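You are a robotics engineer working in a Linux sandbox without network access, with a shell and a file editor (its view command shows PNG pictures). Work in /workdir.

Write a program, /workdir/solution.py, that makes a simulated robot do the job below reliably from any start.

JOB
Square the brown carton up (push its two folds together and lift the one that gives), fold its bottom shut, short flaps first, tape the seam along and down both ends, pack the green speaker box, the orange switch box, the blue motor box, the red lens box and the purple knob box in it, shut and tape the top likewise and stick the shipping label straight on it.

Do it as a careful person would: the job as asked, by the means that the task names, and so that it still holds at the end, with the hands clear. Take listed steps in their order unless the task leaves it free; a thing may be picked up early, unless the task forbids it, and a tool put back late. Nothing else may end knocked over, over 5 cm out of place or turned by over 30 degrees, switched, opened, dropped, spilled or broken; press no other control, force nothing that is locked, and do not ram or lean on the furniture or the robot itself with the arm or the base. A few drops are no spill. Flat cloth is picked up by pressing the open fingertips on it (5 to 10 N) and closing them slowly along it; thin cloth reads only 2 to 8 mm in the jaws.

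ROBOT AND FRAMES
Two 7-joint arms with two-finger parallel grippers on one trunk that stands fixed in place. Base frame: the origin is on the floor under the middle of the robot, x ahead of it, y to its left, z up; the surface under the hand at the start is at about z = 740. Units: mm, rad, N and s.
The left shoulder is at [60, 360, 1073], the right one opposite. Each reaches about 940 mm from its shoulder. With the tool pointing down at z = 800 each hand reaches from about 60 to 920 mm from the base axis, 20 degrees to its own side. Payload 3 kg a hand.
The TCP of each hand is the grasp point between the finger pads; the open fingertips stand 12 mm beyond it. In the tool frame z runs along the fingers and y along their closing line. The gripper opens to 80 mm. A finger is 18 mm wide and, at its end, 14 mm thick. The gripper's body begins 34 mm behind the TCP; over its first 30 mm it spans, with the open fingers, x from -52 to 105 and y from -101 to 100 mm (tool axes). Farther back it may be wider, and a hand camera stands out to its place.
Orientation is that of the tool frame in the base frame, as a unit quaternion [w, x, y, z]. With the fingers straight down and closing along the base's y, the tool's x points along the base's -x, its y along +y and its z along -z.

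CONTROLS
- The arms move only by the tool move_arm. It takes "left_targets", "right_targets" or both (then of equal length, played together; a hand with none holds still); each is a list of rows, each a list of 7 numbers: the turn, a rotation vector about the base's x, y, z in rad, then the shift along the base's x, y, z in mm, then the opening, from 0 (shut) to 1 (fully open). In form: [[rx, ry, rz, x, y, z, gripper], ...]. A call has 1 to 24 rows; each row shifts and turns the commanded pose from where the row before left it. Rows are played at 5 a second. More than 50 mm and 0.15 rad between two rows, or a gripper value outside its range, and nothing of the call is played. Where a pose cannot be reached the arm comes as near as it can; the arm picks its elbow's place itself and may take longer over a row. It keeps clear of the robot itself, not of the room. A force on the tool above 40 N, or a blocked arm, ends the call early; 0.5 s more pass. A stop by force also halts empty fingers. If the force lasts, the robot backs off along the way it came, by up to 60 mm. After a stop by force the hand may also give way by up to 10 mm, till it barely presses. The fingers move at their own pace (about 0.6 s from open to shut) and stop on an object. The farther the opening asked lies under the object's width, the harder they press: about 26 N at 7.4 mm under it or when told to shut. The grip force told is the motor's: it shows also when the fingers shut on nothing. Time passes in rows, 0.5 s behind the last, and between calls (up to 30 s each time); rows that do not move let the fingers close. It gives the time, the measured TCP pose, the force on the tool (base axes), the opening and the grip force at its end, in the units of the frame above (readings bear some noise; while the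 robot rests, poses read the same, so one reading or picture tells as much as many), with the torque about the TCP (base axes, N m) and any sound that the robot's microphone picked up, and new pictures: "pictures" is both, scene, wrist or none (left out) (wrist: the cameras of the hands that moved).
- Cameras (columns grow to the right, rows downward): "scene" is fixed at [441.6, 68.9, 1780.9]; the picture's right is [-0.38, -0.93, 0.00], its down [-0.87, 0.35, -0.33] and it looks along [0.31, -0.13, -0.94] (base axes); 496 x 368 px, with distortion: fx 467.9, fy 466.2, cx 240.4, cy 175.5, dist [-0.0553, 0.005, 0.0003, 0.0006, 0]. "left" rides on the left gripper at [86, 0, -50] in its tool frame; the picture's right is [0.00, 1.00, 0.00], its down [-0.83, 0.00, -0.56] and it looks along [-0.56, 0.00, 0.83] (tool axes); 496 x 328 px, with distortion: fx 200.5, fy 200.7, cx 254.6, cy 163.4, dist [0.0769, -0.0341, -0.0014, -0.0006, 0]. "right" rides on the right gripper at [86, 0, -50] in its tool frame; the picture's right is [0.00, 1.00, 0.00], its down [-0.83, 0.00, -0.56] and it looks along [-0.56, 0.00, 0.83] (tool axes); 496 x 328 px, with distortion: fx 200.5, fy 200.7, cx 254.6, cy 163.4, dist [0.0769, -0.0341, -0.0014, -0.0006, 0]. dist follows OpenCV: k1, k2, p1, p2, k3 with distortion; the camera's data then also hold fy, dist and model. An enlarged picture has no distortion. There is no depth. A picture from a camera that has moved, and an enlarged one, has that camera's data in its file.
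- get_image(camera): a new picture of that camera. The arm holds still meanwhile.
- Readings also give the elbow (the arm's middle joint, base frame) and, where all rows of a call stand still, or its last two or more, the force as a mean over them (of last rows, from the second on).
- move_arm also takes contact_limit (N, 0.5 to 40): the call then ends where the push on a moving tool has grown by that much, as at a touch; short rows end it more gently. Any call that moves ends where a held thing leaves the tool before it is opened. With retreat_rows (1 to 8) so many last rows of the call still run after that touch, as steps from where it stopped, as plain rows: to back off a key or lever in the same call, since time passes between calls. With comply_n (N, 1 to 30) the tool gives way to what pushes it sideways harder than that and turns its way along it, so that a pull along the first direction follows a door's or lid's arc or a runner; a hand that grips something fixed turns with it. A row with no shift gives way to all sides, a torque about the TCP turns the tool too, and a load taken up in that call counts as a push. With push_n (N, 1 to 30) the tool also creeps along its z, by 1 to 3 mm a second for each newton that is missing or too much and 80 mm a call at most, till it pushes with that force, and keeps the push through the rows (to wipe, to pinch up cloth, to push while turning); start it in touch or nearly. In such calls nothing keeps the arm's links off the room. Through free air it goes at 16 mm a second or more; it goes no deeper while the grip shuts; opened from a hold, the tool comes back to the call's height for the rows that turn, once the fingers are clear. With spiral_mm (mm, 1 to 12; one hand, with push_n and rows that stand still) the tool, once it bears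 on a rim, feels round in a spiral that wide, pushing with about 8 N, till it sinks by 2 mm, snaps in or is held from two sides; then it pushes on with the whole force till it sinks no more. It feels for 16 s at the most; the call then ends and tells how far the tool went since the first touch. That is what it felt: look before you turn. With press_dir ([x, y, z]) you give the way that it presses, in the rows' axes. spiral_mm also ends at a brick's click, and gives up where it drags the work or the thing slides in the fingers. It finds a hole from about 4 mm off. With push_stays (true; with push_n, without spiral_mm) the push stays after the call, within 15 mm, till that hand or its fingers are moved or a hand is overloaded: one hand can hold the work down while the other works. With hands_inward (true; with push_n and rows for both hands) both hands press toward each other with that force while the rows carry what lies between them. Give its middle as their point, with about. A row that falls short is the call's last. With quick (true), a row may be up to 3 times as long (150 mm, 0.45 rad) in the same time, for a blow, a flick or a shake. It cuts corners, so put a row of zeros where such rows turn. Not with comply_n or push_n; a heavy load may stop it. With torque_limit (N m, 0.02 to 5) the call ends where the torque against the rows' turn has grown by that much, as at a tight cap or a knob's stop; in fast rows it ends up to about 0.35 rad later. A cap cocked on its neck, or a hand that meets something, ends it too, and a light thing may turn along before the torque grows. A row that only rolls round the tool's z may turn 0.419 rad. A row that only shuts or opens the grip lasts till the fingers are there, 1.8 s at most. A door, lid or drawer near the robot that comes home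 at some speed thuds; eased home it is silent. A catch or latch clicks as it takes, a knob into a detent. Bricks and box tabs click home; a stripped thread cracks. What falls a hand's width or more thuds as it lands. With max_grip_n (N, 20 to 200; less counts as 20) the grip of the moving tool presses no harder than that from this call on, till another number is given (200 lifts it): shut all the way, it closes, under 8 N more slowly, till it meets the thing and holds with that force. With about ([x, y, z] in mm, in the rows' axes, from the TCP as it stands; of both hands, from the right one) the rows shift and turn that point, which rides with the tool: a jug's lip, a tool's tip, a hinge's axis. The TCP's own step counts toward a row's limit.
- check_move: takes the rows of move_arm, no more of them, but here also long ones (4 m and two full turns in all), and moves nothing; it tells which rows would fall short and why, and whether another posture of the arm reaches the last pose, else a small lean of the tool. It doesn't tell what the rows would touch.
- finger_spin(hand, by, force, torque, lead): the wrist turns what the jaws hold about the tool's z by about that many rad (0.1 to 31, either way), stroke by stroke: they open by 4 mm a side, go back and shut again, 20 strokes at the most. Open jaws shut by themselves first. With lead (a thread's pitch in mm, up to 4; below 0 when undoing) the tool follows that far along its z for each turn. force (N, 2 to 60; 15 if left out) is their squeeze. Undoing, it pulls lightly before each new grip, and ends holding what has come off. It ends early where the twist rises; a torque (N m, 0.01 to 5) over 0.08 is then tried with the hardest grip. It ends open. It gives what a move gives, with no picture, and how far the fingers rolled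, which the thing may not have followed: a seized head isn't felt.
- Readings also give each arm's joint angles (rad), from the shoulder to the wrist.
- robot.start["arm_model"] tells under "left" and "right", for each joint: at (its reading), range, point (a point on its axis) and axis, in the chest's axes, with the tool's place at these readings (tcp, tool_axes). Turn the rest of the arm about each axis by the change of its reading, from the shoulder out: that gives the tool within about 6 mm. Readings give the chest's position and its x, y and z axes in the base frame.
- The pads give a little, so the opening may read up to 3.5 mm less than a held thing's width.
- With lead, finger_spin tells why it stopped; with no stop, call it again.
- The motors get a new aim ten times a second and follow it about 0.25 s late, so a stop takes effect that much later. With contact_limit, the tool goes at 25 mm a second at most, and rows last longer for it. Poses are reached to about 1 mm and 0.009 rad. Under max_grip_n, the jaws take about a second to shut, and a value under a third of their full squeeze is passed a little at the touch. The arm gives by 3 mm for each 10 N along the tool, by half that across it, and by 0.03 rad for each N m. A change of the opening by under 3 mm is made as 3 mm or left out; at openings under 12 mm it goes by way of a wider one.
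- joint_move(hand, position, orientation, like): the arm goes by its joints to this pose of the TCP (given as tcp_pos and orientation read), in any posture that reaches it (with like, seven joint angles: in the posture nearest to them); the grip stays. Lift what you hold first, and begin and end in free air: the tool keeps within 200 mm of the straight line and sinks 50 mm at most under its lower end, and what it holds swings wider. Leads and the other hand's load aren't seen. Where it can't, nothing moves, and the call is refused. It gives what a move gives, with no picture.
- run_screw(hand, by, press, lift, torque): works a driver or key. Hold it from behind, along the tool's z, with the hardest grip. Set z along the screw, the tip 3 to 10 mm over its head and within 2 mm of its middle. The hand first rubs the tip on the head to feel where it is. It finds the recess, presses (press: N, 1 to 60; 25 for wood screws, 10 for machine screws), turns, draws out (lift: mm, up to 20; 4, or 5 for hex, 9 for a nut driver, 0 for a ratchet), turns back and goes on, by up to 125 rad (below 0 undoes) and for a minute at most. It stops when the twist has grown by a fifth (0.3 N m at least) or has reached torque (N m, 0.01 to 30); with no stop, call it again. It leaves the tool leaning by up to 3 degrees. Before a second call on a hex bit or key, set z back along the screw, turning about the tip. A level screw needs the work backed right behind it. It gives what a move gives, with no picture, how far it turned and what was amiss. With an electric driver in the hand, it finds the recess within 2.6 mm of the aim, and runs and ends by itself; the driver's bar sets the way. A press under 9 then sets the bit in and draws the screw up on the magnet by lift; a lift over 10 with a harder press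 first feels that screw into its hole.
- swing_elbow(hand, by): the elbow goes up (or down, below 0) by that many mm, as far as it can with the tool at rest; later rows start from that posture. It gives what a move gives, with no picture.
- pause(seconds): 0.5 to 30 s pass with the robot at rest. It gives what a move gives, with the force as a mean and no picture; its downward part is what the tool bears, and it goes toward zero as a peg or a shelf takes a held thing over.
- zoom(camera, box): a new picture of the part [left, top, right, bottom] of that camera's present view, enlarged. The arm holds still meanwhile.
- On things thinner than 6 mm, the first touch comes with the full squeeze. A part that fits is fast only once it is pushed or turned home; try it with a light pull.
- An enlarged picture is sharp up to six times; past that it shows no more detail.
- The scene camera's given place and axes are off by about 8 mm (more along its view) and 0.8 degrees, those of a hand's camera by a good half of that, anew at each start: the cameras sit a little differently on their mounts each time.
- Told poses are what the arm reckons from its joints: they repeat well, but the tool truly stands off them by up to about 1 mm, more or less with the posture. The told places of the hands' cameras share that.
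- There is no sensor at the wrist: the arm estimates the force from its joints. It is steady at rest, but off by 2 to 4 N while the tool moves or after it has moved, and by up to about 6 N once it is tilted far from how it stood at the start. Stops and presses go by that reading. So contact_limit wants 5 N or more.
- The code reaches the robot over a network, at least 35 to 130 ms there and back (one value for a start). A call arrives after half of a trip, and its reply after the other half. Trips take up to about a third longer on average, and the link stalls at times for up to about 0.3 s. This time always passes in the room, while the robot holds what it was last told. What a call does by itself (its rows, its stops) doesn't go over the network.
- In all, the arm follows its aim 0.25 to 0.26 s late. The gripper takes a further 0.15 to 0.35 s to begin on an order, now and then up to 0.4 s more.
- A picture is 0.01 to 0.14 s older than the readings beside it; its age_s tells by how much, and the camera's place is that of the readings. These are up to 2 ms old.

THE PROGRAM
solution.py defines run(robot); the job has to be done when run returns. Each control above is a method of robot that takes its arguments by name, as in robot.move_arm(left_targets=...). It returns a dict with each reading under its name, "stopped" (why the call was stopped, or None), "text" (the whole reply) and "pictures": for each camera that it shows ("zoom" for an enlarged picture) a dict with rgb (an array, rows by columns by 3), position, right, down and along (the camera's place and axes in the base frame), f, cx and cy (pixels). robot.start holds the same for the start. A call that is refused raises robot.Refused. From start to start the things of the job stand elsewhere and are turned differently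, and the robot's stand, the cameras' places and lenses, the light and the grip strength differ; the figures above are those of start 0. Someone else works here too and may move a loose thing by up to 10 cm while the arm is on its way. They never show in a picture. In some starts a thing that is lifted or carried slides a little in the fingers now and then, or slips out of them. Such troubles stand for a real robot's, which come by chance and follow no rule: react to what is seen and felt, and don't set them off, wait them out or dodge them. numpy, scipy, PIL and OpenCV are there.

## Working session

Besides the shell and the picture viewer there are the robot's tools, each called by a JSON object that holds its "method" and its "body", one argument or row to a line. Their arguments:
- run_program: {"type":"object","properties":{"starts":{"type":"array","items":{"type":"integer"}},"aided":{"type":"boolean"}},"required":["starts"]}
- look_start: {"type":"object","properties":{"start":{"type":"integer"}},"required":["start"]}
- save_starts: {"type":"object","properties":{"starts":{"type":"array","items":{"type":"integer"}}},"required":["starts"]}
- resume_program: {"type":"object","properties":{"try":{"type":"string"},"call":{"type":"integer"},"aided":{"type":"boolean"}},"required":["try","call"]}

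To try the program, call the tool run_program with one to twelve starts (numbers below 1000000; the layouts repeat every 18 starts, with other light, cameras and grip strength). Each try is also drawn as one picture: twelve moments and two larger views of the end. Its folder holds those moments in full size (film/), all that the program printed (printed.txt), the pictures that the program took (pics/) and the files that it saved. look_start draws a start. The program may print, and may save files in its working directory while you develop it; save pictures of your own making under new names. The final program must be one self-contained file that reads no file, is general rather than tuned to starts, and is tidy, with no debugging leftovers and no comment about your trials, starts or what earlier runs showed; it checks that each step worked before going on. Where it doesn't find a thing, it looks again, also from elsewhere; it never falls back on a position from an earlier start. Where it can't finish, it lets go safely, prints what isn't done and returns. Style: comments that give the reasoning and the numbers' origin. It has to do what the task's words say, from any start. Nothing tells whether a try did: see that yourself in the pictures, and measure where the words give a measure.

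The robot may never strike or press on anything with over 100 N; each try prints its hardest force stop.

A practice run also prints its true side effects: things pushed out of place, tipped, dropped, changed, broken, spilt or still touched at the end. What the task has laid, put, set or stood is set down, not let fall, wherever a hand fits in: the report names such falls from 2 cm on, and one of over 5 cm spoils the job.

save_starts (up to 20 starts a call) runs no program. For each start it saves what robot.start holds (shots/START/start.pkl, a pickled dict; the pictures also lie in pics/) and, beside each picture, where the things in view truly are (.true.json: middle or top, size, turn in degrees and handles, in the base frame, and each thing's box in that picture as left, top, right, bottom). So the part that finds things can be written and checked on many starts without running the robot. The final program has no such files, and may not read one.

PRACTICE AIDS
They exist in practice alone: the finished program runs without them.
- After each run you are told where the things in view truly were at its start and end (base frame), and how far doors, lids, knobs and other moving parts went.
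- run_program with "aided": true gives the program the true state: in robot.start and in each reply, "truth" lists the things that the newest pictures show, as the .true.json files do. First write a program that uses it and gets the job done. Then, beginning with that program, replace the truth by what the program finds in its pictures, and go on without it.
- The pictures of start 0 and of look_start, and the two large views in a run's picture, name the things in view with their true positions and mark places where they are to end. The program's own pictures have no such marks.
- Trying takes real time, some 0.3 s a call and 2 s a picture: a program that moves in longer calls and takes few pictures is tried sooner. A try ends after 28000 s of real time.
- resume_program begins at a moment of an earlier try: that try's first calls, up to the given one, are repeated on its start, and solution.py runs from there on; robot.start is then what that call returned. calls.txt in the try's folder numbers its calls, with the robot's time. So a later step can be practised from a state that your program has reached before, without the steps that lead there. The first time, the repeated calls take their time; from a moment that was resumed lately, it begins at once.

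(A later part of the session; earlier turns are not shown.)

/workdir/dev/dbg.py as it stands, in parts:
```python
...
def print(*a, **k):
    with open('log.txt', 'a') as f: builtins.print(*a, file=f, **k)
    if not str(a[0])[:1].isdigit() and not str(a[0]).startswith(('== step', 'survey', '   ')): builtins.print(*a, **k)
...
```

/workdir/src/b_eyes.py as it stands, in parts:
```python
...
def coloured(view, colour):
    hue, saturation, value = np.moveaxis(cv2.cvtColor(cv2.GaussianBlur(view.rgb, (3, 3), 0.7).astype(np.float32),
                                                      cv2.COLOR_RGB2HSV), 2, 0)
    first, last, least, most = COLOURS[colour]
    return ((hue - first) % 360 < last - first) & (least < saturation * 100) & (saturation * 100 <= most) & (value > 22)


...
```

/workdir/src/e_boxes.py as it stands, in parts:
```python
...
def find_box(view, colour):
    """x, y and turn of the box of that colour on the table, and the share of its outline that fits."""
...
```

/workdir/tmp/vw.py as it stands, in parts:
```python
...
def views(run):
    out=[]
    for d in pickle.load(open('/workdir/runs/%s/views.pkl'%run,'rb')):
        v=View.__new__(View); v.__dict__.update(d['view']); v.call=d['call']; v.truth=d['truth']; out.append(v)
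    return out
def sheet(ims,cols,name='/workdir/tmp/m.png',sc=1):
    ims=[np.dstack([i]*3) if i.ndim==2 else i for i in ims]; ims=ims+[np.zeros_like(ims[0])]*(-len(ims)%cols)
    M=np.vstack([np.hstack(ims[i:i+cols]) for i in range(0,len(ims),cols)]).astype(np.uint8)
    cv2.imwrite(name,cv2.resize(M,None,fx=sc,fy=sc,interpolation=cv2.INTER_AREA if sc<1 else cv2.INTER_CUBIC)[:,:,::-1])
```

```bash
cd /workdir; cat src/d_tape.py src/e_boxes.py
```

```text
# ---------------------------------------------------------------- the tape gun

# The gun lies on its side. In its own frame x runs from the handle's middle to the head and y to the left.
GUN_GRASP, GUN_HUB, GUN_ROLLER, ROLLER_RADIUS = vec(45, 0, 0), vec(130, 25, 24), vec(234, -35, 0), 12.5
GUN_LEVEL = TABLE + 29


def hub_shape(centre, axes=np.eye(3)):
    return vec(*[centre + axes @ heading(angle) * 34 for angle in range(0, 360, 20)])


def gun_shape(numbers):
    """The red parts of the lying gun: its handle, and the hub of its roll."""
    return posed([block((-58, 69), (-8.5, 8.5), (GUN_LEVEL - 16, GUN_LEVEL + 16)), hub_shape(GUN_HUB + EZ * GUN_LEVEL)], *numbers)


def find_gun(view):
    red = blobs(coloured(view, "red"), 60)
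    middles = [middle_of(view, blob, GUN_LEVEL + 15) for blob in red]
    guesses = [(*handle[:2], bearing_of(hub - handle) - bearing_of(GUN_HUB))
               for handle, hub in itertools.permutations(middles, 2) if 90 < np.linalg.norm(hub - handle) < 170]
    return best_fit([view], [filled(view, red)], gun_shape, guesses)


def gun_axes(ahead, left):
    """The hand leans 26 degrees toward the gun's head: so its body rests on the handle and the gun cannot pivot."""
    return tool(-np.cross(ahead, left) * cosd(26) + ahead * sind(26), ahead)


def gun_grasp(gun, up=0):
    ahead = heading(gun[2])
    return level(gun, GUN_LEVEL + up) + ahead * GUN_GRASP[0], gun_axes(ahead, np.cross(EZ, ahead))


def within_reach(gun):
    """The wrist cannot turn the camera nearer than 16 degrees to straight away from the shoulder.
    Where the gun points further right, the closing jaws swing it by what is missing."""
    grasp = gun_grasp(gun)[0]
    yaw = max(gun[2], bearing_of(grasp - SHOULDER["right"]) + 16)
    return np.r_[(grasp - heading(yaw) * GUN_GRASP[0])[:2], yaw]


# Halfway between the gun's place and the carton; it keeps the wrist inside its range.
GUN_WAY = (vec(680, -400, 1050), gun_axes(heading(50), heading(140)))


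def take_gun(arms, eyes, gun):
    arms.home("right")
    arms.one("right", (GUN_WAY[0], gun_axes(heading(100), heading(190))))
    arms.posture("right", *GUN_WAY, (1.3, 0.8, -1.45, 2.0, 1.1, 1.3, 1.1))
    arms.posture("right", *gun_grasp(within_reach(gun), 220), (1.2, 1.1, -1.35, 2.1, 1.75, 0.9, 1.7))
    arms.set_grip("right", 1.0)
    gun, share = find_gun(eyes.view("right")); say(arms, 'gun', gun, share, gun_truth())
    gun = within_reach(gun)
    arms.one("right", gun_grasp(gun, 120) + (0.6,), gun_grasp(gun, 25))
    arms.one("right", gun_grasp(gun), step=5)
    arms.set_grip("right", 0); say(arms, 'gun gripped', arms.width('right'))
    arms.shift("right", EZ * 40, step=10)
    arms.one("right", gun_grasp(gun, 130), GUN_WAY, step=30, swing=0.1)
    return gun


def lay_gun_down(arms, gun):
    arms.one("right", GUN_WAY, gun_grasp(gun, 130), gun_grasp(gun, 15), step=30, swing=0.1)
    arms.one("right", gun_grasp(gun, 1), step=5)
    arms.set_grip("right", 0.6)
    arms.shift("right", EZ * 220)


def lay_strip(arms, carton):
    def roller(point, lean):
        ahead = -EZ * sind(lean) - carton.along * cosd(lean)
        left = EZ * cosd(lean) - carton.along * sind(lean)
        reach = GUN_ROLLER - GUN_GRASP
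        return point - ahead * reach[0] - left * reach[1], gun_axes(ahead, left)

    def wall(depth, gap):
        return roller(carton.at(-(HALF_LONG + BOARD + ROLLER_RADIUS + gap), 0, SHUT_END - depth + gap * 0.4), 143)

    def seam(along, gap):
        return roller(carton.at(along, 0, SHUT_END + ROLLER_RADIUS + gap), 110)

    arms.one("right", wall(-80, 30), wall(48, 12), step=30, swing=0.1)
    for depth in (48, 30, 10):
        arms.one("right", wall(depth, 6), step=10)
        for gap in np.arange(1, -9, -1.5):
            arms.sounds = ""
            arms.one("right", wall(depth, gap), step=3)
            if "rip" in arms.sounds:
                break
        say(arms, 'wall %d %.1f' % (depth, gap))
        arms.one("right", wall(depth, 6), step=5)
    arms.one("right", wall(-15, 4), seam(-104, 5), step=10, swing=0.06)
    for gap in np.arange(1, -9, -1.5):
        arms.one("right", seam(-104, gap), step=3)
        if "rip" in arms.sounds:
            break
    say(arms, 'top %.1f' % gap)
    for along in range(-84, 17, 20):
        arms.one("right", seam(along, gap - 2), step=7); say(arms, along)
    arms.one("right", seam(along, 100), seam(-150, 110), step=20); say(arms, 'lifted', piv(arms))


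# ---------------------------------------------------------------- the boxes

BOXES = {"green": "speaker", "orange": "switch", "blue": "motor", "red": "lens", "purple": "knob"}
BOX_SIZE = 75.0, 50.0, 34.0
BOX_TOP, BOX_PITCH = TABLE + BOX_SIZE[2], 23
# For each box in turn: the grasp point along the seam and its height as it is let go, and the hand's roll.
PLACES = ((50, 787, 27), (-56, 791, -27), (0, 776, 0), (52, 819, 18), (-52, 820, -18))


def box_shape(numbers):
    length, width, height = BOX_SIZE
    return posed([block((-length / 2, length / 2), (-width / 2, width / 2), (TABLE, TABLE + height))], *numbers)


def find_box(view, colour):
    """x, y and turn of the box of that colour on the table, and the share of its outline that fits."""
    best = None, 0.0
    for blob in blobs(cv2.dilate(coloured(view, colour).astype(np.uint8), np.ones((5, 5))), 150):
        middle = middle_of(view, blob, BOX_TOP - 15)
        if 450 < middle[0] < 1050 and -350 < middle[1] < 650:
            # The hull closes over the white print.
            hull = cv2.convexHull(cv2.findNonZero(filled(view, [blob]) & coloured(view, colour)))
            found = best_fit([view], [filled(view, [hull])], box_shape, [(*middle[:2], yaw) for yaw in (0, 60, 120)], 0.9)
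            best = max(best, found, key=lambda found: found[1])
    return best


def box_grasp(box, up=0):
    bearing = bearing_of(level(box) - SHOULDER["left"])
    camera = bearing + 60 + wrap(box[2] - bearing - 60, 180)
    return level(box, BOX_TOP - 4 + up), upright(heading(camera), BOX_PITCH)


def box_reach(box):
    """How far the wrist, 207 mm up the tool, is from the shoulder as the box is taken; the arm spans 790."""
    point, axes = box_grasp(box)
    return np.linalg.norm(point - axes[:, 2] * 207 - SHOULDER["left"])


def in_the_way(box, carton):
    """Whether the box lies where the carton is worked on, or the hand that takes it would meet a spread flap."""
    point, axes = box_grasp(box)
    body = np.vstack([block((-20, 20), np.linspace(-101, 101, 9), (-36, -110)), block((-52, 111), (0,), (-50,))])
    body = point + body @ axes.T - carton.centre
    along, far = abs(body @ carton.along), abs(body @ carton.far)
    spread = 75 + 15
    return box[1] < 225 or box_reach(box) > 780 or np.any((along < HALF_LONG + spread) & (far < HALF_WIDE + 15)
                                  | (along < HALF_LONG + 15) & (far < HALF_WIDE + spread))


def crowds(box, other):
    """Whether two boxes lie within 10 mm of each other, or one lies where the open jaws go for the other."""
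    body, jaws = (85, 60), (44, 112)
    return any(cv2.rotatedRectangleIntersection((box[:2].tolist(), one, box[2]), (other[:2].tolist(), two, other[2]))[0]
               for one, two in ((body, body), (jaws, body), (body, jaws)))


def parking_moves(boxes, carton):
    """The shortest list of (colour, new place) found by trial that leaves no box in the way.
    Each trial packs the boxes toward another corner of the table's near left part."""
    farthest = max(378, *(box[1] for box in boxes.values()))
    places = [place for place in block(range(625, 816, 10), np.arange(farthest, 220, -10), (SEAM - 90,))
              if not in_the_way(place, carton)]
    chance, plans = np.random.default_rng(0), []
    for trial in range(120):
        corner = heading(chance.uniform(0, 180))
        places.sort(key=lambda place: -place @ corner)
        lying, moves = dict(boxes), []
        left_over = {colour for colour in boxes if in_the_way(boxes[colour], carton)}
        for colour in [*chance.permutation(list(boxes)), *chance.permutation(list(boxes))]:
            if colour in left_over or left_over and chance.random() < trial / 200:
                place = next((place for place in places
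                              if not any(crowds(place, lying[other]) for other in lying if other != colour)), None)
                if place is not None:
                    lying[colour] = place
                    moves.append((str(colour), place))
                    left_over.discard(colour)
        if not left_over:
            plans.append(moves)
    if not plans:
        raise Trouble("there is no room to put the boxes aside")
    return min(plans, key=len)


def over_box(box):
    """From here the camera sees 20 cm round the box, wherever on the table it lies."""
    return level(box, BOX_TOP + 180), upright(heading(bearing_of(level(box) - SHOULDER["left"]) + 25), BOX_PITCH)


def draw_nearer(arms, box):
    """Press the fingertips on a box that is too far off for a grasp, and slide it toward the shoulder."""
    out, way = unit(level(level(box) - SHOULDER["left"])), box_reach(box) - 755

    def pose(back, up):
        return placed(level(box, BOX_TOP + up) - out * back, upright(out, 35), vec(-9, 0, 12), 0.15)

    arms.one("left", pose(20, 120), pose(0, 10))
    arms.one("left", pose(0, -3), step=5)
    arms.one("left", pose(way, -3), step=15)
    arms.one("left", pose(way, 150))
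    return box - level(out * way)


def put_in(arms, carton, place):
    along, height, roll = place
    axes = turn(carton.far, roll) @ upright(carton.far, BOX_PITCH)
    target = level(carton.at(along, 13 if roll else 17, 0), height)
    arms.one("left", (level(arms.aim["left"][0], 950), None), (level(target, 950), axes), (target + EZ * 30, axes))
    arms.one("left", (target, axes), step=8); say(arms, 'down')
    arms.set_grip("left", 0.74)
    arms.one("left", (level(target, 950), None))


def widen_gap(arms, carton):
    axes = upright(carton.far, BOX_PITCH)
    point = level(carton.at(0, 17, 0), 782)
    arms.one("left", (point + EZ * 140, axes, 0), (point, axes))
    for grip in (0.3, 0.6, 0.9):
        arms.set_grip("left", grip)
    say(arms, 'widened', arms.width('left'))
    arms.set_grip("left", 0.6)
    arms.shift("left", EZ * 170)
```

```bash
cd /workdir; cat src/f_label.py src/g_job.py; cat dev/dbg.py; cat tmp/vw.py tmp/ed.py
```

```text
# ---------------------------------------------------------------- the label

LABEL_LENGTH, LABEL_WIDTH, LABEL_LEVEL = 114.0, 76.0, TABLE + 75


def label_shape(numbers, z=LABEL_LEVEL):
    return posed([block((-LABEL_LENGTH / 2, LABEL_LENGTH / 2), (-LABEL_WIDTH / 2, LABEL_WIDTH / 2), (z,))], *numbers)


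def find_label(view, z=LABEL_LEVEL):
    """The pale oblong of the label's size at that height: x, y and the bearing of its length."""
    paleness, best = cv2.GaussianBlur(view.rgb.min(axis=2), (3, 3), 0.7), (None, 0.0)
    for threshold in range(70, 230, 15):
        for blob in blobs((paleness > threshold) & view.known, 250):
            hull = cv2.convexHull(blob)
            (x, y), sides, yaw = cv2.minAreaRect(view.on_level(hull[:, 0], z)[:, :2].astype(np.float32))
            if abs(max(sides) - LABEL_LENGTH) < 10 and abs(min(sides) - LABEL_WIDTH) < 8 and x < 1100 and -700 < y < 150:
                guess = vec(x, y, wrap(yaw + 90 * (sides[1] > sides[0]), 180))
                found, share = fit([view], [filled(view, [hull])], lambda numbers: label_shape(numbers, z), guess, (1,))
                # Of the thresholds that fit, the one that gives the truest size.
                share -= (abs(max(sides) - LABEL_LENGTH) + abs(min(sides) - LABEL_WIDTH)) / 100
                best = max(best, (found, share), key=lambda found: found[1])
    return best


LABEL_PANEL, LABEL_PINCH = LABEL_LENGTH / 3, 17.0
LABEL_FAR = -36.5


def label_axes(ahead, pitch):
    return tool(ahead * cosd(pitch) - EZ * sind(pitch), np.cross(ahead, EZ))


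def take_label(arms, label):
    ahead = heading(label[2])
    axes = label_axes(ahead, 36)
    bend = level(label, LABEL_LEVEL) - ahead * (LABEL_LENGTH / 2 - LABEL_PANEL)

    def pose(back, up, grip):
        return placed(bend - ahead * back + EZ * up, axes, EZ * (12 + LABEL_PANEL - LABEL_PINCH), grip)

    arms.home("right")
    arms.posture("right", *pose(70, 120, 0.75)[:2], (-0.65, 1.05, 0.85, 1.6, -2.25, 0.55, 0.1))
    arms.one("right", pose(35, 0, 0.75))
    arms.one("right", pose(0, 0, 0.75), step=8)
    arms.set_grip("right", 0); say(arms, 'label pinched', arms.width('right'), lab(arms, 'right'))
    arms.one("right", pose(3, 10, 0), pose(10, 40, 0), pose(30, 90, 0), step=8)
    arms.one("right", pose(60, 180, 0)); say(arms, 'label lifted', arms.width('right'), lab(arms, 'right'))


def stick_label(arms, carton):
    def holder(up, back=0, grip=0):
        pitch = np.interp(up, (16, 72), (50, 36))
        reach = np.sqrt(np.interp(up, (16, 72), (91, 96)) ** 2 - min(up, 72) ** 2)
        point = carton.at(LABEL_LENGTH / 2 - reach - back, LABEL_FAR, SHUT_END + 2 + up)
        return placed(point, label_axes(carton.along, pitch), vec(0, 0, 12), grip)

    def presser(along, up, far=0):
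        return placed(carton.at(along, LABEL_FAR + far, SHUT_END + 2 + up), upright(carton.along, -45), vec(7, 0, 10), 0)

    halfway = vec(700, -280, 1020), label_axes(heading(20), 75)
    arms.one("right", halfway, step=30, swing=0.1)
    arms.posture("right", *halfway, (-0.65, 0.4, 0.85, 1.95, -0.35, 0.75, -1.6))
    arms.one("right", holder(170), holder(85), step=30, swing=0.1); say(arms, 'label over', lab(arms, 'left'))
    for ups in ((72, 64), (56, 48), (40, 32), (24, 16)):
        arms.one("right", *map(holder, ups), step=5); say(arms, 'label down', lab(arms, 'left'))
    arms.one("left", presser(70, 120), presser(38, 15))
    arms.one("left", presser(38, -3), step=5); say(arms, 'label pressed', lab(arms))
    arms.one("left", presser(38, 8), presser(13, 8), presser(13, -3), step=5); say(arms, 'label pressed', lab(arms))
    arms.set_grip("right", 0.1); say(arms, 'label let go', lab(arms))
    point = arms.aim["right"][0]
    arms.one("right", (point - carton.along * 12 + EZ * 4, None), (point - carton.along * 35 + EZ * 4, None), step=4); say(arms, 'label left', lab(arms))
    arms.shift("right", EZ * 80 - carton.along * 60)
    arms.one("right", looking(carton.at(0, LABEL_FAR, SHUT_END), 100, 55, 280)); say(arms, 'label left', lab(arms, 'right'))
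    for along in (-10, -38):
        arms.one("left", (arms.aim["left"][0] + EZ * 14, None), presser(along, 11), presser(along, -3), step=5); say(arms, 'label pressed', lab(arms, 'right'))
    arms.shift("left", EZ * 100)


# ---------------------------------------------------------------- the job

class Job:
    """The steps of the job, and what is known of the things."""

    def __init__(self, robot):
        self.arms = Arms(robot)
        self.eyes = Eyes(self.arms)
        self.boxes = {}
        self.spot = self.label = self.gun = self.flat = self.lying = self.carton = None

    def survey(self):
        views = self.eyes.survey()
        left, right = views[0::2], views[1::2]
        for colour in BOXES:
            self.boxes[colour], share = max((find_box(view, colour) for view in left[:2] + left[3:4]), key=lambda found: found[1])
        self.gun, share = max(map(find_gun, right[:2]), key=lambda found: found[1])
        self.flat, share = find_card([right[1], right[3], left[3]], flat_shape, vec(690, -40, -90), TABLE)
        self.label, share = max(map(find_label, right), key=lambda found: found[1])
        # The gun's roll swings out 180 mm beyond the carton's middle and must clear the label's near end.
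        self.spot = vec(np.clip(self.label[0] - 235, 630, 660), -5, 0)
        check('survey', self)

    def look_for_box(self, colour):
        arms = self.arms
        arms.one("left", (level(arms.aim["left"][0], max(arms.aim["left"][0][2], 950)), None, 1.0))
        arms.posture("left", *over_box(self.boxes[colour]), (0.1, 0.4, 0.1, 1.6, -0.2, 1.4, -2.2))
        found, share = find_box(self.eyes.view("left"), colour)
        say(arms, colour, found, share, box_truth(colour))
        self.boxes[colour] = found
        return found

    def take_box(self, colour):
        arms = self.arms
        for _ in range(5):
            box = self.look_for_box(colour)
            if box_reach(box) > 780:
                self.boxes[colour] = draw_nearer(arms, box)
                continue
            arms.one("left", box_grasp(box, 130), box_grasp(box, 25))
            if arms.one("left", box_grasp(box), step=10, contact_limit=10, may_stop=True):
                arms.set_grip("left", 0)
                if abs(arms.width("left") - BOX_SIZE[1]) < 6:
                    return
                arms.set_grip("left", 1.0)
        raise Trouble("the %s box could not be taken" % colour)

    def clear_the_spot(self):
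        arms, carton = self.arms, Carton(self.spot, SEAM, SHUT_END)
        arms.home(*HANDS)
        for colour, place in parking_moves(self.boxes, carton):
            self.take_box(colour)
            arms.shift("left", EZ * 50)
            arms.one("left", box_grasp(place, 50), box_grasp(place, 12))
            arms.one("left", box_grasp(place, 1), step=5)
            arms.set_grip("left", 0.85)
            arms.one("left", box_grasp(place, 170))
            self.boxes[colour] = place

    def see(self, shape, guess, height, hands=HANDS):
        for bearing, tilt in ((65, 38), (40, 30)):
            middle = np.vstack(shape(guess)).mean(axis=0)
            found, share = find_card(self.eyes.overview(middle, hands, bearing, tilt), shape, guess, height)
            say(self.arms, 'see', found, '%.2f' % share, angles())
            if share > 0.6:
                return found
        raise Trouble("the carton is not as it should be")

    def see_standing(self, foot, flaps, hands=HANDS):
        found = self.see(standing_shape(foot), np.r_[self.carton.centre[:2], self.carton.seam, flaps], TABLE + foot, hands)
        self.carton = Carton(found, SEAM + wrap(found[2] - SEAM, 180), foot, tuple(found[3:]))

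    def square(self):
        for _ in range(3):
            self.flat = self.see(flat_shape, self.flat, TABLE)
            if np.all(abs(self.flat - FLAT_PLACE) < (12, 12, 4)):
                break
            self.arms.home(*HANDS)
            slide_flat(self.arms, self.flat)
            self.flat = FLAT_PLACE
        self.arms.home(*HANDS)
        self.lying = square_up(self.arms, self.flat)

    def stand(self, foot):
        self.lying = self.see(lying_shape(foot), self.lying, TABLE + HALF_WIDE)
        self.arms.home("right")
        stand_up(self.arms, self.lying, foot, self.spot)
        self.carton = Carton(self.spot, SEAM, foot)
        self.see_standing(foot, STANDING)

    def shut(self, empty):
        fold_short_flaps(self.arms, self.carton, 148 if empty else 112)
        fold_long_flaps(self.arms, self.carton, empty)
        self.see_standing(self.carton.foot, (80, 80, 45, 45))

    def strip(self):
        arms = self.arms
        hold_seam(arms, self.carton)
        self.gun = take_gun(arms, self.eyes, self.gun)
        lay_strip(arms, self.carton)
        lay_gun_down(arms, self.gun)
        arms.one("left", on_seam(self.carton, 20), step=6)
        arms.one("left", on_seam(self.carton, 150))
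        self.see_standing(self.carton.foot, SHUT)

    def turn_round(self):
        seam = self.carton.seam
        for first, last in ((seam, 50), (140, 50), (140, SEAM)):
            self.carton = turn_carton(self.arms, self.carton, first, last, self.spot)
        self.see_standing(self.carton.foot, SHUT)

    def flip(self):
        self.carton = turn_carton(self.arms, self.carton, self.carton.seam, 90, self.spot)
        self.lying = tip_over(self.arms, self.carton)

    def spread(self):
        spread_flaps(self.arms, self.carton)
        self.see_standing(SHUT_END, (-62, -62, -62, -62))

    def pack(self):
        self.arms.home("right")
        for number, colour in enumerate(BOXES):
            self.take_box(colour)
            put_in(self.arms, self.carton, PLACES[number])
            if number < 2:
                widen_gap(self.arms, self.carton)
        self.see_standing(SHUT_END, self.carton.flaps)

    def put_label(self):
        arms = self.arms
        arms.home("right")
        arms.one("right", looking(level(self.label, LABEL_LEVEL), 0, 48, 330))
        self.label, share = find_label(self.eyes.view("right")); say(arms, 'label', self.label, share, lab(arms, None))
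        arms.home("left")
        arms.one("left", looking(self.carton.at(0, LABEL_FAR, SHUT_END + 30), -90, 55, 300))
        take_label(arms, self.label)
        stick_label(arms, self.carton)
        self.see_standing(SHUT_END, SHUT); say(arms, 'end', lab(arms, None))

    def steps(self):
        return [self.survey, self.clear_the_spot, self.square, lambda: self.stand(OPEN_END), lambda: self.shut(True),
                self.strip, self.turn_round, self.strip, self.flip, lambda: self.stand(SHUT_END), self.spread,
                self.pack, lambda: self.shut(False), self.strip, self.turn_round, self.strip, self.put_label]


# ---- dev only
import pickle, os
np.set_printoptions(precision=1, suppress=True, linewidth=200)
TRUTH = {}; SHOTS = []; CALLS = [0]; VERBOSE = True
import builtins
def print(*a, **k):
    with open('log.txt', 'a') as f: builtins.print(*a, file=f, **k)
    if not str(a[0])[:1].isdigit() and not str(a[0]).startswith(('== step', 'survey', '   ')): builtins.print(*a, **k)
_note = Arms.note
def note(self, reply):
    CALLS[0] += 1
    for t in reply.get('truth') or []: TRUTH[t['name']] = t
    if 'out of reach' in reply['text'] or reply.get('stopped'):
        print('   !', CALLS[0], (reply.get('stopped') or '')[:110], [l[l.find('row'):][:100] for l in reply['text'].split('\n') if 'out of reach' in l])
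        for h in HANDS: print('     ', h, vec(*reply[h + '_tcp_pos']), 'F', vec(*reply[h + '_contact_force']), 'T', np.round(reply[h + '_torque'], 2), 'q', *np.round(reply[h + '_joint angles'], 2))
    return _note(self, reply)
Arms.note = note
_init = Arms.__init__
def init(self, robot):
    _init(self, robot)
    for t in robot.start.get('truth') or []: TRUTH[t['name']] = t
    for h in HANDS:
        if robot.start[h + '_finger_force'] > 5: self.grip[h] = 0.0
Arms.__init__ = init
def angles():
    out = []
    for n, t in TRUTH.items():
        if 'now' in t and ('wall' not in n or 'left' in n): out.append(''.join(w[0] for w in n.replace('brown carton ', '').replace('back', 'Back').split()) + '=%d' % t['now'])
    c = TRUTH.get('brown carton')
    return ' '.join(sorted(out)) + (' | %s %s yaw %s' % (true_centre(), vec(*c['centre'][:2]), c['yaw']) if c else '')
def true_centre():
    a, b = TRUTH.get('brown carton'), TRUTH.get('brown carton back wall')
    return (vec(*a['centre']) + vec(*b['centre'])) / 2 if a and b else None
def peek(arms, cam='scene'):
    return arms.note(arms.robot.get_image(camera=cam))['pictures'][cam]
def peeked(arms):
    if TRUTH and VERBOSE: peek(arms); return angles()
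    return ''
def J(arms, h): return np.array2string(np.array(arms.reading[h + '_joint angles']), precision=2)
def proj(pic, P):
    d = np.asarray(P, float) - pic['position']; z = d @ pic['along']; x = d @ pic['right'] / z; y = d @ pic['down'] / z
    k = pic.get('dist', np.zeros(5)); r2 = x * x + y * y; s = 1 + k[0] * r2 + k[1] * r2 * r2
    return np.stack([pic['f'] * x * s + pic['cx'], pic.get('fy', pic['f']) * y * s + pic['cy']], -1)
def zoom(arms, P, size, cam='scene'):
    pic = peek(arms, cam); c = proj(pic, P); H, W = pic['rgb'].shape[:2]
    hh = size * H / W; l = min(max(c[0] - size / 2, 0), W - size); t = min(max(c[1] - hh / 2, 0), H - hh)
    arms.note(arms.robot.zoom(camera=cam, box=[int(l), int(t), int(l + size), int(t + hh)]))
def say(arms, tag, *more):
    print(CALLS[0], tag, 'L', arms.force('left'), 'R', arms.force('right'), arms.sounds, *more); arms.sounds = ''
def piv(arms):
    if not TRUTH: return ''
    peek(arms, 'right'); g = TRUTH['red tape gun']; M = gun_axes(EX, EY) @ arms.axes('right').T
    c = M @ (vec(*g['centre']) - arms.position('right')); h = M @ (vec(*g['handles'][0]) - arms.position('right')); d = c - h
    return 'piv %.1f h %s' % (np.degrees(np.arctan2(d[1], d[0])) - 10.3, h)
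def gun_truth():
    g = TRUTH.get('red tape gun'); return g and vec(*g['handles'][0][:2], g['yaw'])
def box_truth(colour):
    for n, t in TRUTH.items():
        if n.startswith(colour) and n.endswith('box'): return vec(*t['centre'], t['yaw'], t['tilt'])
def check(tag, job):
    print(tag, 'label', job.label, TRUTH.get('shipping label', {}).get('centre'), 'gun', job.gun, gun_truth(), 'flat', job.flat, job.boxes)
def lab(arms, cam='scene'):
    if not TRUTH: return ''
    if cam: peek(arms, cam)
    t = TRUTH.get('shipping label'); return t and vec(*t['centre'], t['yaw'], t['tilt'])
_view = Eyes.view
def view(self, hand):
    v = _view(self, hand); SHOTS.append(dict(call=CALLS[0], view=dict(v.__dict__), truth=dict(TRUTH))); return v
Eyes.view = view
def drive(robot, first=0, last=99, state=None):
    job = Job(robot); states = {}
    if state:
        old = pickle.load(open('/workdir/runs/%s/states.pkl' % state, 'rb'))[first] if isinstance(state, str) else state
        for k, v in old.items():
            if k == 'errors': job.eyes.errors = v
            elif k == 'calls': CALLS[0] = v
            elif k == 'aim': job.arms.aim = v
            elif k == 'grip': job.arms.grip = v
            elif k == 'carton': job.carton = v and Carton(*v)
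            else: setattr(job, k, v)
    try:
        for k, step in list(enumerate(job.steps()))[first:last]:
            c = job.carton
            states[k] = pickle.loads(pickle.dumps(dict({n: v for n, v in job.__dict__.items() if n not in ('arms', 'eyes')}, errors=job.eyes.errors, calls=CALLS[0],
                aim=job.arms.aim, grip=job.arms.grip, carton=c and (c.centre, c.seam, c.foot, c.flaps))))
            print('== step', k, 'from call', CALLS[0], 't', job.arms.reading['t']); step()
    except Exception as e:
        import traceback; print('TROUBLE', CALLS[0], repr(e)[:160], [(f.name, f.lineno) for f in traceback.extract_tb(e.__traceback__)][1:4])
    finally:
        pickle.dump(states, open('states.pkl', 'wb')); pickle.dump(SHOTS, open('views.pkl', 'wb'))
    return job
import pickle,sys,time,numpy as np,cv2
for f in ('a_core','b_eyes','c_carton','d_tape','e_boxes','f_label'): exec(open('/workdir/src/%s.py'%f).read())
np.set_printoptions(precision=1,suppress=True,linewidth=200)
def views(run):
    out=[]
    for d in pickle.load(open('/workdir/runs/%s/views.pkl'%run,'rb')):
        v=View.__new__(View); v.__dict__.update(d['view']); v.call=d['call']; v.truth=d['truth']; out.append(v)
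    return out
def sheet(ims,cols,name='/workdir/tmp/m.png',sc=1):
    ims=[np.dstack([i]*3) if i.ndim==2 else i for i in ims]; ims=ims+[np.zeros_like(ims[0])]*(-len(ims)%cols)
    M=np.vstack([np.hstack(ims[i:i+cols]) for i in range(0,len(ims),cols)]).astype(np.uint8)
    cv2.imwrite(name,cv2.resize(M,None,fx=sc,fy=sc,interpolation=cv2.INTER_AREA if sc<1 else cv2.INTER_CUBIC)[:,:,::-1])
def sub(f,a,b,n=1):
    f='/workdir/'+f; s=open(f).read(); assert s.count(a)==n,(f,a[:80],s.count(a)); open(f,'w').write(s.replace(a,b))
def between(f,a,b,new):
    "replace from the start of a up to (not including) b"
    f='/workdir/'+f; s=open(f).read(); assert s.count(a)==1,(f,a,s.count(a)); i=s.index(a); j=s.index(b,i+len(a)) if b else len(s); open(f,'w').write(s[:i]+new+s[j:])
```

```bash
cd /workdir; for s in 0 3 7 9 13 17; do echo "--- $s"; tail -n 14 runs/061_start$s/log.txt | cut -c1-260; done
```

```text
--- 0
== step 0 from call 0 t 0.0
survey label [ 942.8 -451.4    1.7] [943.0, -450.0, 815.0] gun [ 651.2 -668.4   11.6] None flat [ 663.9 -163.2  -75. ] {'green': array([773.6, 306.7,   7.1]), 'orange': array([643.2,  30.4,  52.6]), 'blue': array([906.4, 165.2,  73.3]), 'red': array([730.4, 17
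== step 1 from call 17 t 12.6
24 purple L [-0.6  0.7  0. ] R [-0.3 -3.  -2.3]  [833.4  66.9  -4.8] 0.7727272727272727 [832.  66. 757. 175.   0.]
   ! 28 stopped in row 2 (left hand): the held thing left the tool; the commanded pose is now the measured one []
      left [833.4  67.1 819.6] F [ 0.   0.4 -0.4] T [-0.  -0.1  0. ] q 0.11 1.12 0.4 1.14 -0.76 0.63 -2.45
      right [ 670.1 -300.1 1060. ] F [ 0.5 -1.4 -1.3] T [0.1 0.1 0.1] q 0.03 0.2 0.07 1.83 -0.02 1.1 0.11
TROUBLE 28 Trouble('a move was cut short (stopped in row 2 (left hand): the held thing left the tool; the commanded pose is now the measured one)') [('clear_the_spot', 1034), ('shift', 153), ('one', 150)]
--- 3
      right [ 670.  -300.  1059.9] F [ 1.8  1.2 -0.3] T [-0.1  0.1  0.3] q 0.13 0.21 -0.03 1.83 0.0 1.11 0.1
394 green L [-0.7 -0.4 -3.3] R [2.4 0.2 0.4]  [767.3 348.1  25.5] 0.328125 [ 766.  346.  757. -154.    0.]
   ! 396 stopped in row 3 (left hand): the force on the tool changed by as much as was asked; the commanded pose now li []
      left [767.1 348.3 788.9] F [-2.  -0.6 -0.7] T [ 0.1 -0.3 -0.2] q -0.3 0.84 0.33 1.71 -1.05 0.42 -1.88
      right [ 670.  -300.  1059.9] F [-0.4 -0.3 -1. ] T [ 0.  -0.1  0.1] q 0.13 0.21 -0.03 1.83 0.0 1.11 0.09
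399 green L [-1.9 -1.5 -2.3] R [1.9 1.3 0.2]  [775.1 362.1 -63.3] 0.3484848484848485 [ 766.  346.  757. -154.    0.]
   ! 401 stopped in row 3 (left hand): the force on the tool changed by as much as was asked; the commanded pose now li []
      left [774.1 362.7 788.6] F [ 0.  -0.9 -1.6] T [0.4 0.1 0.1] q -0.05 1.04 0.19 1.18 -0.55 1.21 -0.77
      right [ 670.  -300.  1059.9] F [-0.8  0.4 -1.4] T [-0.1 -0.1  0.2] q 0.13 0.21 -0.03 1.83 0.0 1.11 0.1
404 green L [-0.7 -0.8 -0.6] R [ 1.8  0.6 -0.5]  [782.7 343.2 294.1] 0.30303030303030304 [ 766.  346.  757. -154.    0.]
   ! 406 stopped in row 3 (left hand): the force on the tool changed by as much as was asked; the commanded pose now li []
      left [782.6 343.3 788.6] F [-2.   2.   0.1] T [-0.1 -0.1  0. ] q -0.0 1.07 0.18 1.11 -0.53 1.23 -0.81
      right [ 670.  -300.  1059.9] F [ 0.1  0.8 -2.3] T [-0.2 -0.1  0.1] q 0.12 0.21 -0.03 1.83 0.0 1.11 0.09
TROUBLE 406 Trouble('the green box could not be taken') [('pack', 1104), ('take_box', 1027)]
--- 7
== step 0 from call 0 t 0.0
survey label [ 894.8 -305.     3. ] [894.0, -304.0, 815.0] gun [ 686.7 -489.1   -6.2] [ 687. -487.   -6.] flat [673.1  36.  -90.7] {'green': array([614.2, 223.1, -64.7]), 'orange': array([602.6, 335.6, -35.2]), 'blue': array([734.4, 201.6,  12.4]), 'red': arra
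== step 1 from call 17 t 12.5
24 blue L [ 1.3 -0.2  0.4] R [1.2 1.7 2.3]  [733.2 202.   12.4] 0.43283582089552236 [ 733.  201.  757. -168.    0.]
35 purple L [-0.2 -0.3  1. ] R [0.1 2.4 0.2]  [867.7 369.4 -29.2] 0.8676470588235294 [868. 366. 757. 147.   0.]
   ! 39 stopped in row 2 (left hand): the held thing left the tool; the commanded pose is now the measured one []
      left [867.3 369.4 820.6] F [ 0.2 -0.8  0.7] T [ 0.2 -0.1 -0.2] q -0.54 1.19 0.74 1.24 -0.71 0.62 -3.42
      right [ 669.9 -299.8 1060. ] F [1.6 3.2 2.4] T [-0.2  0.3  0.1] q 0.02 0.21 0.09 1.83 -0.02 1.11 0.11
TROUBLE 39 Trouble('a move was cut short (stopped in row 2 (left hand): the held thing left the tool; the commanded pose is now the measured one)') [('clear_the_spot', 1034), ('shift', 153), ('one', 150)]
--- 9
      right [ 670.  -300.2 1060.2] F [-0.2  0.5  0.1] T [ 0.1 -0.1  0.1] q 0.04 0.2 0.06 1.83 -0.02 1.1 0.11
34 green L [-3.1 -1.4  1.3] R [ 1.2  0.6 -0.3]  [643.2 160.3 -50. ] 0.34328358208955223 [624. 160. 757.  40.   0.]
   ! 36 stopped in row 2 (left hand): the force on the tool changed by as much as was asked; the commanded pose now li []
      left [643.  160.5 789.1] F [-2.3 -0.9  0.9] T [ 0.1  0.  -0. ] q 0.09 0.83 0.36 1.58 -0.49 1.18 -0.21
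      right [ 670.  -300.2 1060.2] F [0.4 0.2 0.3] T [ 0.1 -0.   0.1] q 0.04 0.2 0.06 1.83 -0.02 1.1 0.11
39 green L [-0.9  0.3  0.5] R [0.9 1.1 0.1]  [ 637.4  185.1 -214. ] 0.3333333333333333 [624. 160. 757.  40.   0.]
   ! 41 stopped in row 2 (left hand): the force on the tool changed by as much as was asked; the commanded pose now li []
      left [636.4 184.3 789.1] F [-2.4 -0.6  3.1] T [0.  0.1 0.1] q -0.33 0.72 0.48 2.1 -1.13 0.09 -2.63
      right [ 670.  -300.1 1060.3] F [-0.4  0.6  0.6] T [ 0.  -0.2  0.1] q 0.04 0.2 0.06 1.83 -0.02 1.11 0.11
44 green L [-1.5 -1.2 -0.1] R [ 0.2 -0.1  0.5]  [ 628.8  174.9 -227.8] 0.2878787878787879 [624. 160. 757.  40.   0.]
   ! 46 stopped in row 2 (left hand): the force on the tool changed by as much as was asked; the commanded pose now li []
      left [628.8 174.4 789.1] F [-2.8  0.7  2.6] T [-0.   0.1  0. ] q -0.48 0.78 0.63 2.12 -1.03 0.14 -3.02
      right [ 670.  -300.1 1060.3] F [0.3 0.1 0.4] T [ 0.1 -0.1  0. ] q 0.04 0.2 0.06 1.83 -0.02 1.11 0.11
TROUBLE 46 Trouble('the green box could not be taken') [('clear_the_spot', 1033), ('take_box', 1027)]
--- 13
64 purple L [ 0.2 -0.9 -1.6] R [-0.6 -1.7  0.2]  [887.9 184.5  94.7] 0.2923076923076923 [ 871.  191.  757. -175.    0.]
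71 purple L [-0.6  0.9 -0.8] R [ 1.  -0.6 -0.3]  [772.8 213.7   5.5] 0.7538461538461538 [ 770.  212.  757. -174.    0.]
   ! 73 stopped in row 3 (left hand): the force on the tool changed by as much as was asked; the commanded pose now li []
      left [772.3 213.1 783.7] F [-2.3 -1.4  0.1] T [ 0.4 -0.  -0. ] q -0.15 0.91 0.38 1.63 -1.04 0.41 -2.09
      right [ 669.9 -300.  1060.1] F [-0.7  0.1  0.2] T [ 0.  -0.2  0.1] q -0.02 0.21 0.13 1.83 -0.03 1.11 0.12
76 purple L [-0.4  0.9 -0.5] R [-0.6  1.4  0.5]  [784.9 224.9  98. ] 0.30303030303030304 [ 770.  212.  757. -174.    0.]
   ! 78 stopped in row 3 (left hand): the force on the tool changed by as much as was asked; the commanded pose now li []
      left [784.5 224.9 788.7] F [-1.7 -2.1  1.3] T [ 0.1 -0.1  0.1] q 0.13 1.1 0.24 1.07 -0.62 1.22 -0.89
      right [ 669.9 -300.1 1060.1] F [-0.8  0.4  0.2] T [ 0.1  0.  -0.1] q -0.02 0.21 0.13 1.83 -0.03 1.11 0.12
81 purple L [ 0.  -0.9 -0.3] R [-0.7 -1.2 -0.3]  [787.4 205.  -86.7] 0.30303030303030304 [ 770.  212.  757. -174.    0.]
   ! 83 stopped in row 2 (left hand): the force on the tool changed by as much as was asked; the commanded pose now li []
      left [787.8 204.6 788.6] F [-1.  -1.1  1.8] T [0.1 0.2 0.1] q 0.13 1.13 0.29 1.03 -0.68 1.23 -0.93
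      right [ 669.9 -300.  1060.1] F [ 0.2 -0.4 -0.4] T [ 0.4 -0.1 -0.3] q -0.02 0.21 0.13 1.83 -0.03 1.11 0.12
TROUBLE 83 Trouble('the purple box could not be taken') [('clear_the_spot', 1033), ('take_box', 1027)]
--- 17
372 stood L [3.1 1.8 0.9] R [-0.3  0.2  0.6]  3.1
381 see L [1.7 1.1 0.7] R [-1.5 -0.2  0.4]  [662.8  -3.9 115.2  -0.5   2.1   2.2  -0.5] 0.96 Bbf=90 Btf=0 fbf=90 ftf=0 lbf=89 ltf=0 lw=87 rbf=89 rtf=0 | [659.   -3.5 792. ] [591. -39.] yaw 115.0
== step 10 from call 381 t 672.4
395 see L [2.  2.7 0. ] R [-0.7 -0.2 -0.7]  [664.   -1.7 116.2 -65.  -64.2 -53.3 -52.6] 0.93 Bbf=90 Btf=-52 fbf=90 ftf=-52 lbf=89 ltf=-63 lw=87 rbf=89 rtf=-64 | [662.   -0.5 792. ] [594. -36.] yaw 115.0
== step 11 from call 395 t 712.0
400 green L [2.6 1.7 1.6] R [-0.3 -0.7 -0.3]  [694.5 291.3  25.9] 0.6212121212121212 [694. 288. 757.  25.   0.]
405 down L [ 3.8  2.6 -0.7] R [-1.   0.4  0.9] 
411 widened L [3.2 2.  1.3] R [-1.   0.5  0.8]  72.0
416 orange L [ 1.   2.4 -2.2] R [-1.1  0.7  0.5]  [811.9 262.8 -64.8] 0.36363636363636365 [ 803.  247.  757. -156.    0.]
423 orange L [ 2.1  3.1 -1.2] R [-0.8  0.3  0.5]  [ 750.6  255.6 -154.8] 0.417910447761194 [ 749.  255.  757. -155.    0.]
   ! 427 stopped in row 3 (left hand): the held thing left the tool; the commanded pose is now the measured one []
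      left [750.2 256.4 897. ] F [ 3.   1.9 -0.7] T [-0.2  0.3 -0.1] q -0.4 0.67 0.64 1.8 -1.05 0.67 -1.82
      right [ 670.1 -300.2 1059.4] F [-0.1 -0.2  0.2] T [-0.   0.  -0.2] q 0.12 0.2 -0.02 1.83 0.0 1.1 0.1
TROUBLE 427 Trouble('a move was cut short (stopped in row 3 (left hand): the held thing left the tool; the commanded pose is now the measured one)') [('pack', 1105), ('put_in', 886), ('one', 150)]
```

```bash
cd /workdir; cat > tmp/q1.py <<'E'
exec(open('/workdir/tmp/vw.py').read())
ims=[]
for run,col in (('061_start3','green'),('061_start9','green'),('061_start13','purple'),('061_start7','blue')):
    vs=views(run)
    v=vs[-1] if run!='061_start7' else vs[-1]
    print(run,[x.call for x in vs[-5:]])
    m=coloured(v,col)
    f,sh=find_box(v,col); print(f,sh,[ (t['centre'],t['yaw']) for n,t in v.truth.items() if n.startswith(col)])
    ims+= [v.rgb, m.astype(np.uint8)*255]
sheet(ims,2,sc=1.3)
E
python3 tmp/q1.py
```

```text
061_start3 [382, 389, 394, 399, 404]
[782.7 343.2 294.1] 0.30303030303030304 [([766.0, 346.0, 757.0], -154.0)]
061_start9 [24, 29, 34, 39, 44]
[ 628.8  174.9 -227.8] 0.2878787878787879 [([624.0, 160.0, 757.0], 40.0)]
061_start13 [57, 64, 71, 76, 81]
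[787.4 205.  -86.7] 0.30303030303030304 [([770.0, 212.0, 757.0], -174.0)]
061_start7 [14, 16, 17, 24, 35]
[692.2 285.8  24.6] 1.0 [([696.0, 287.0, 757.0], -155.0)]
```

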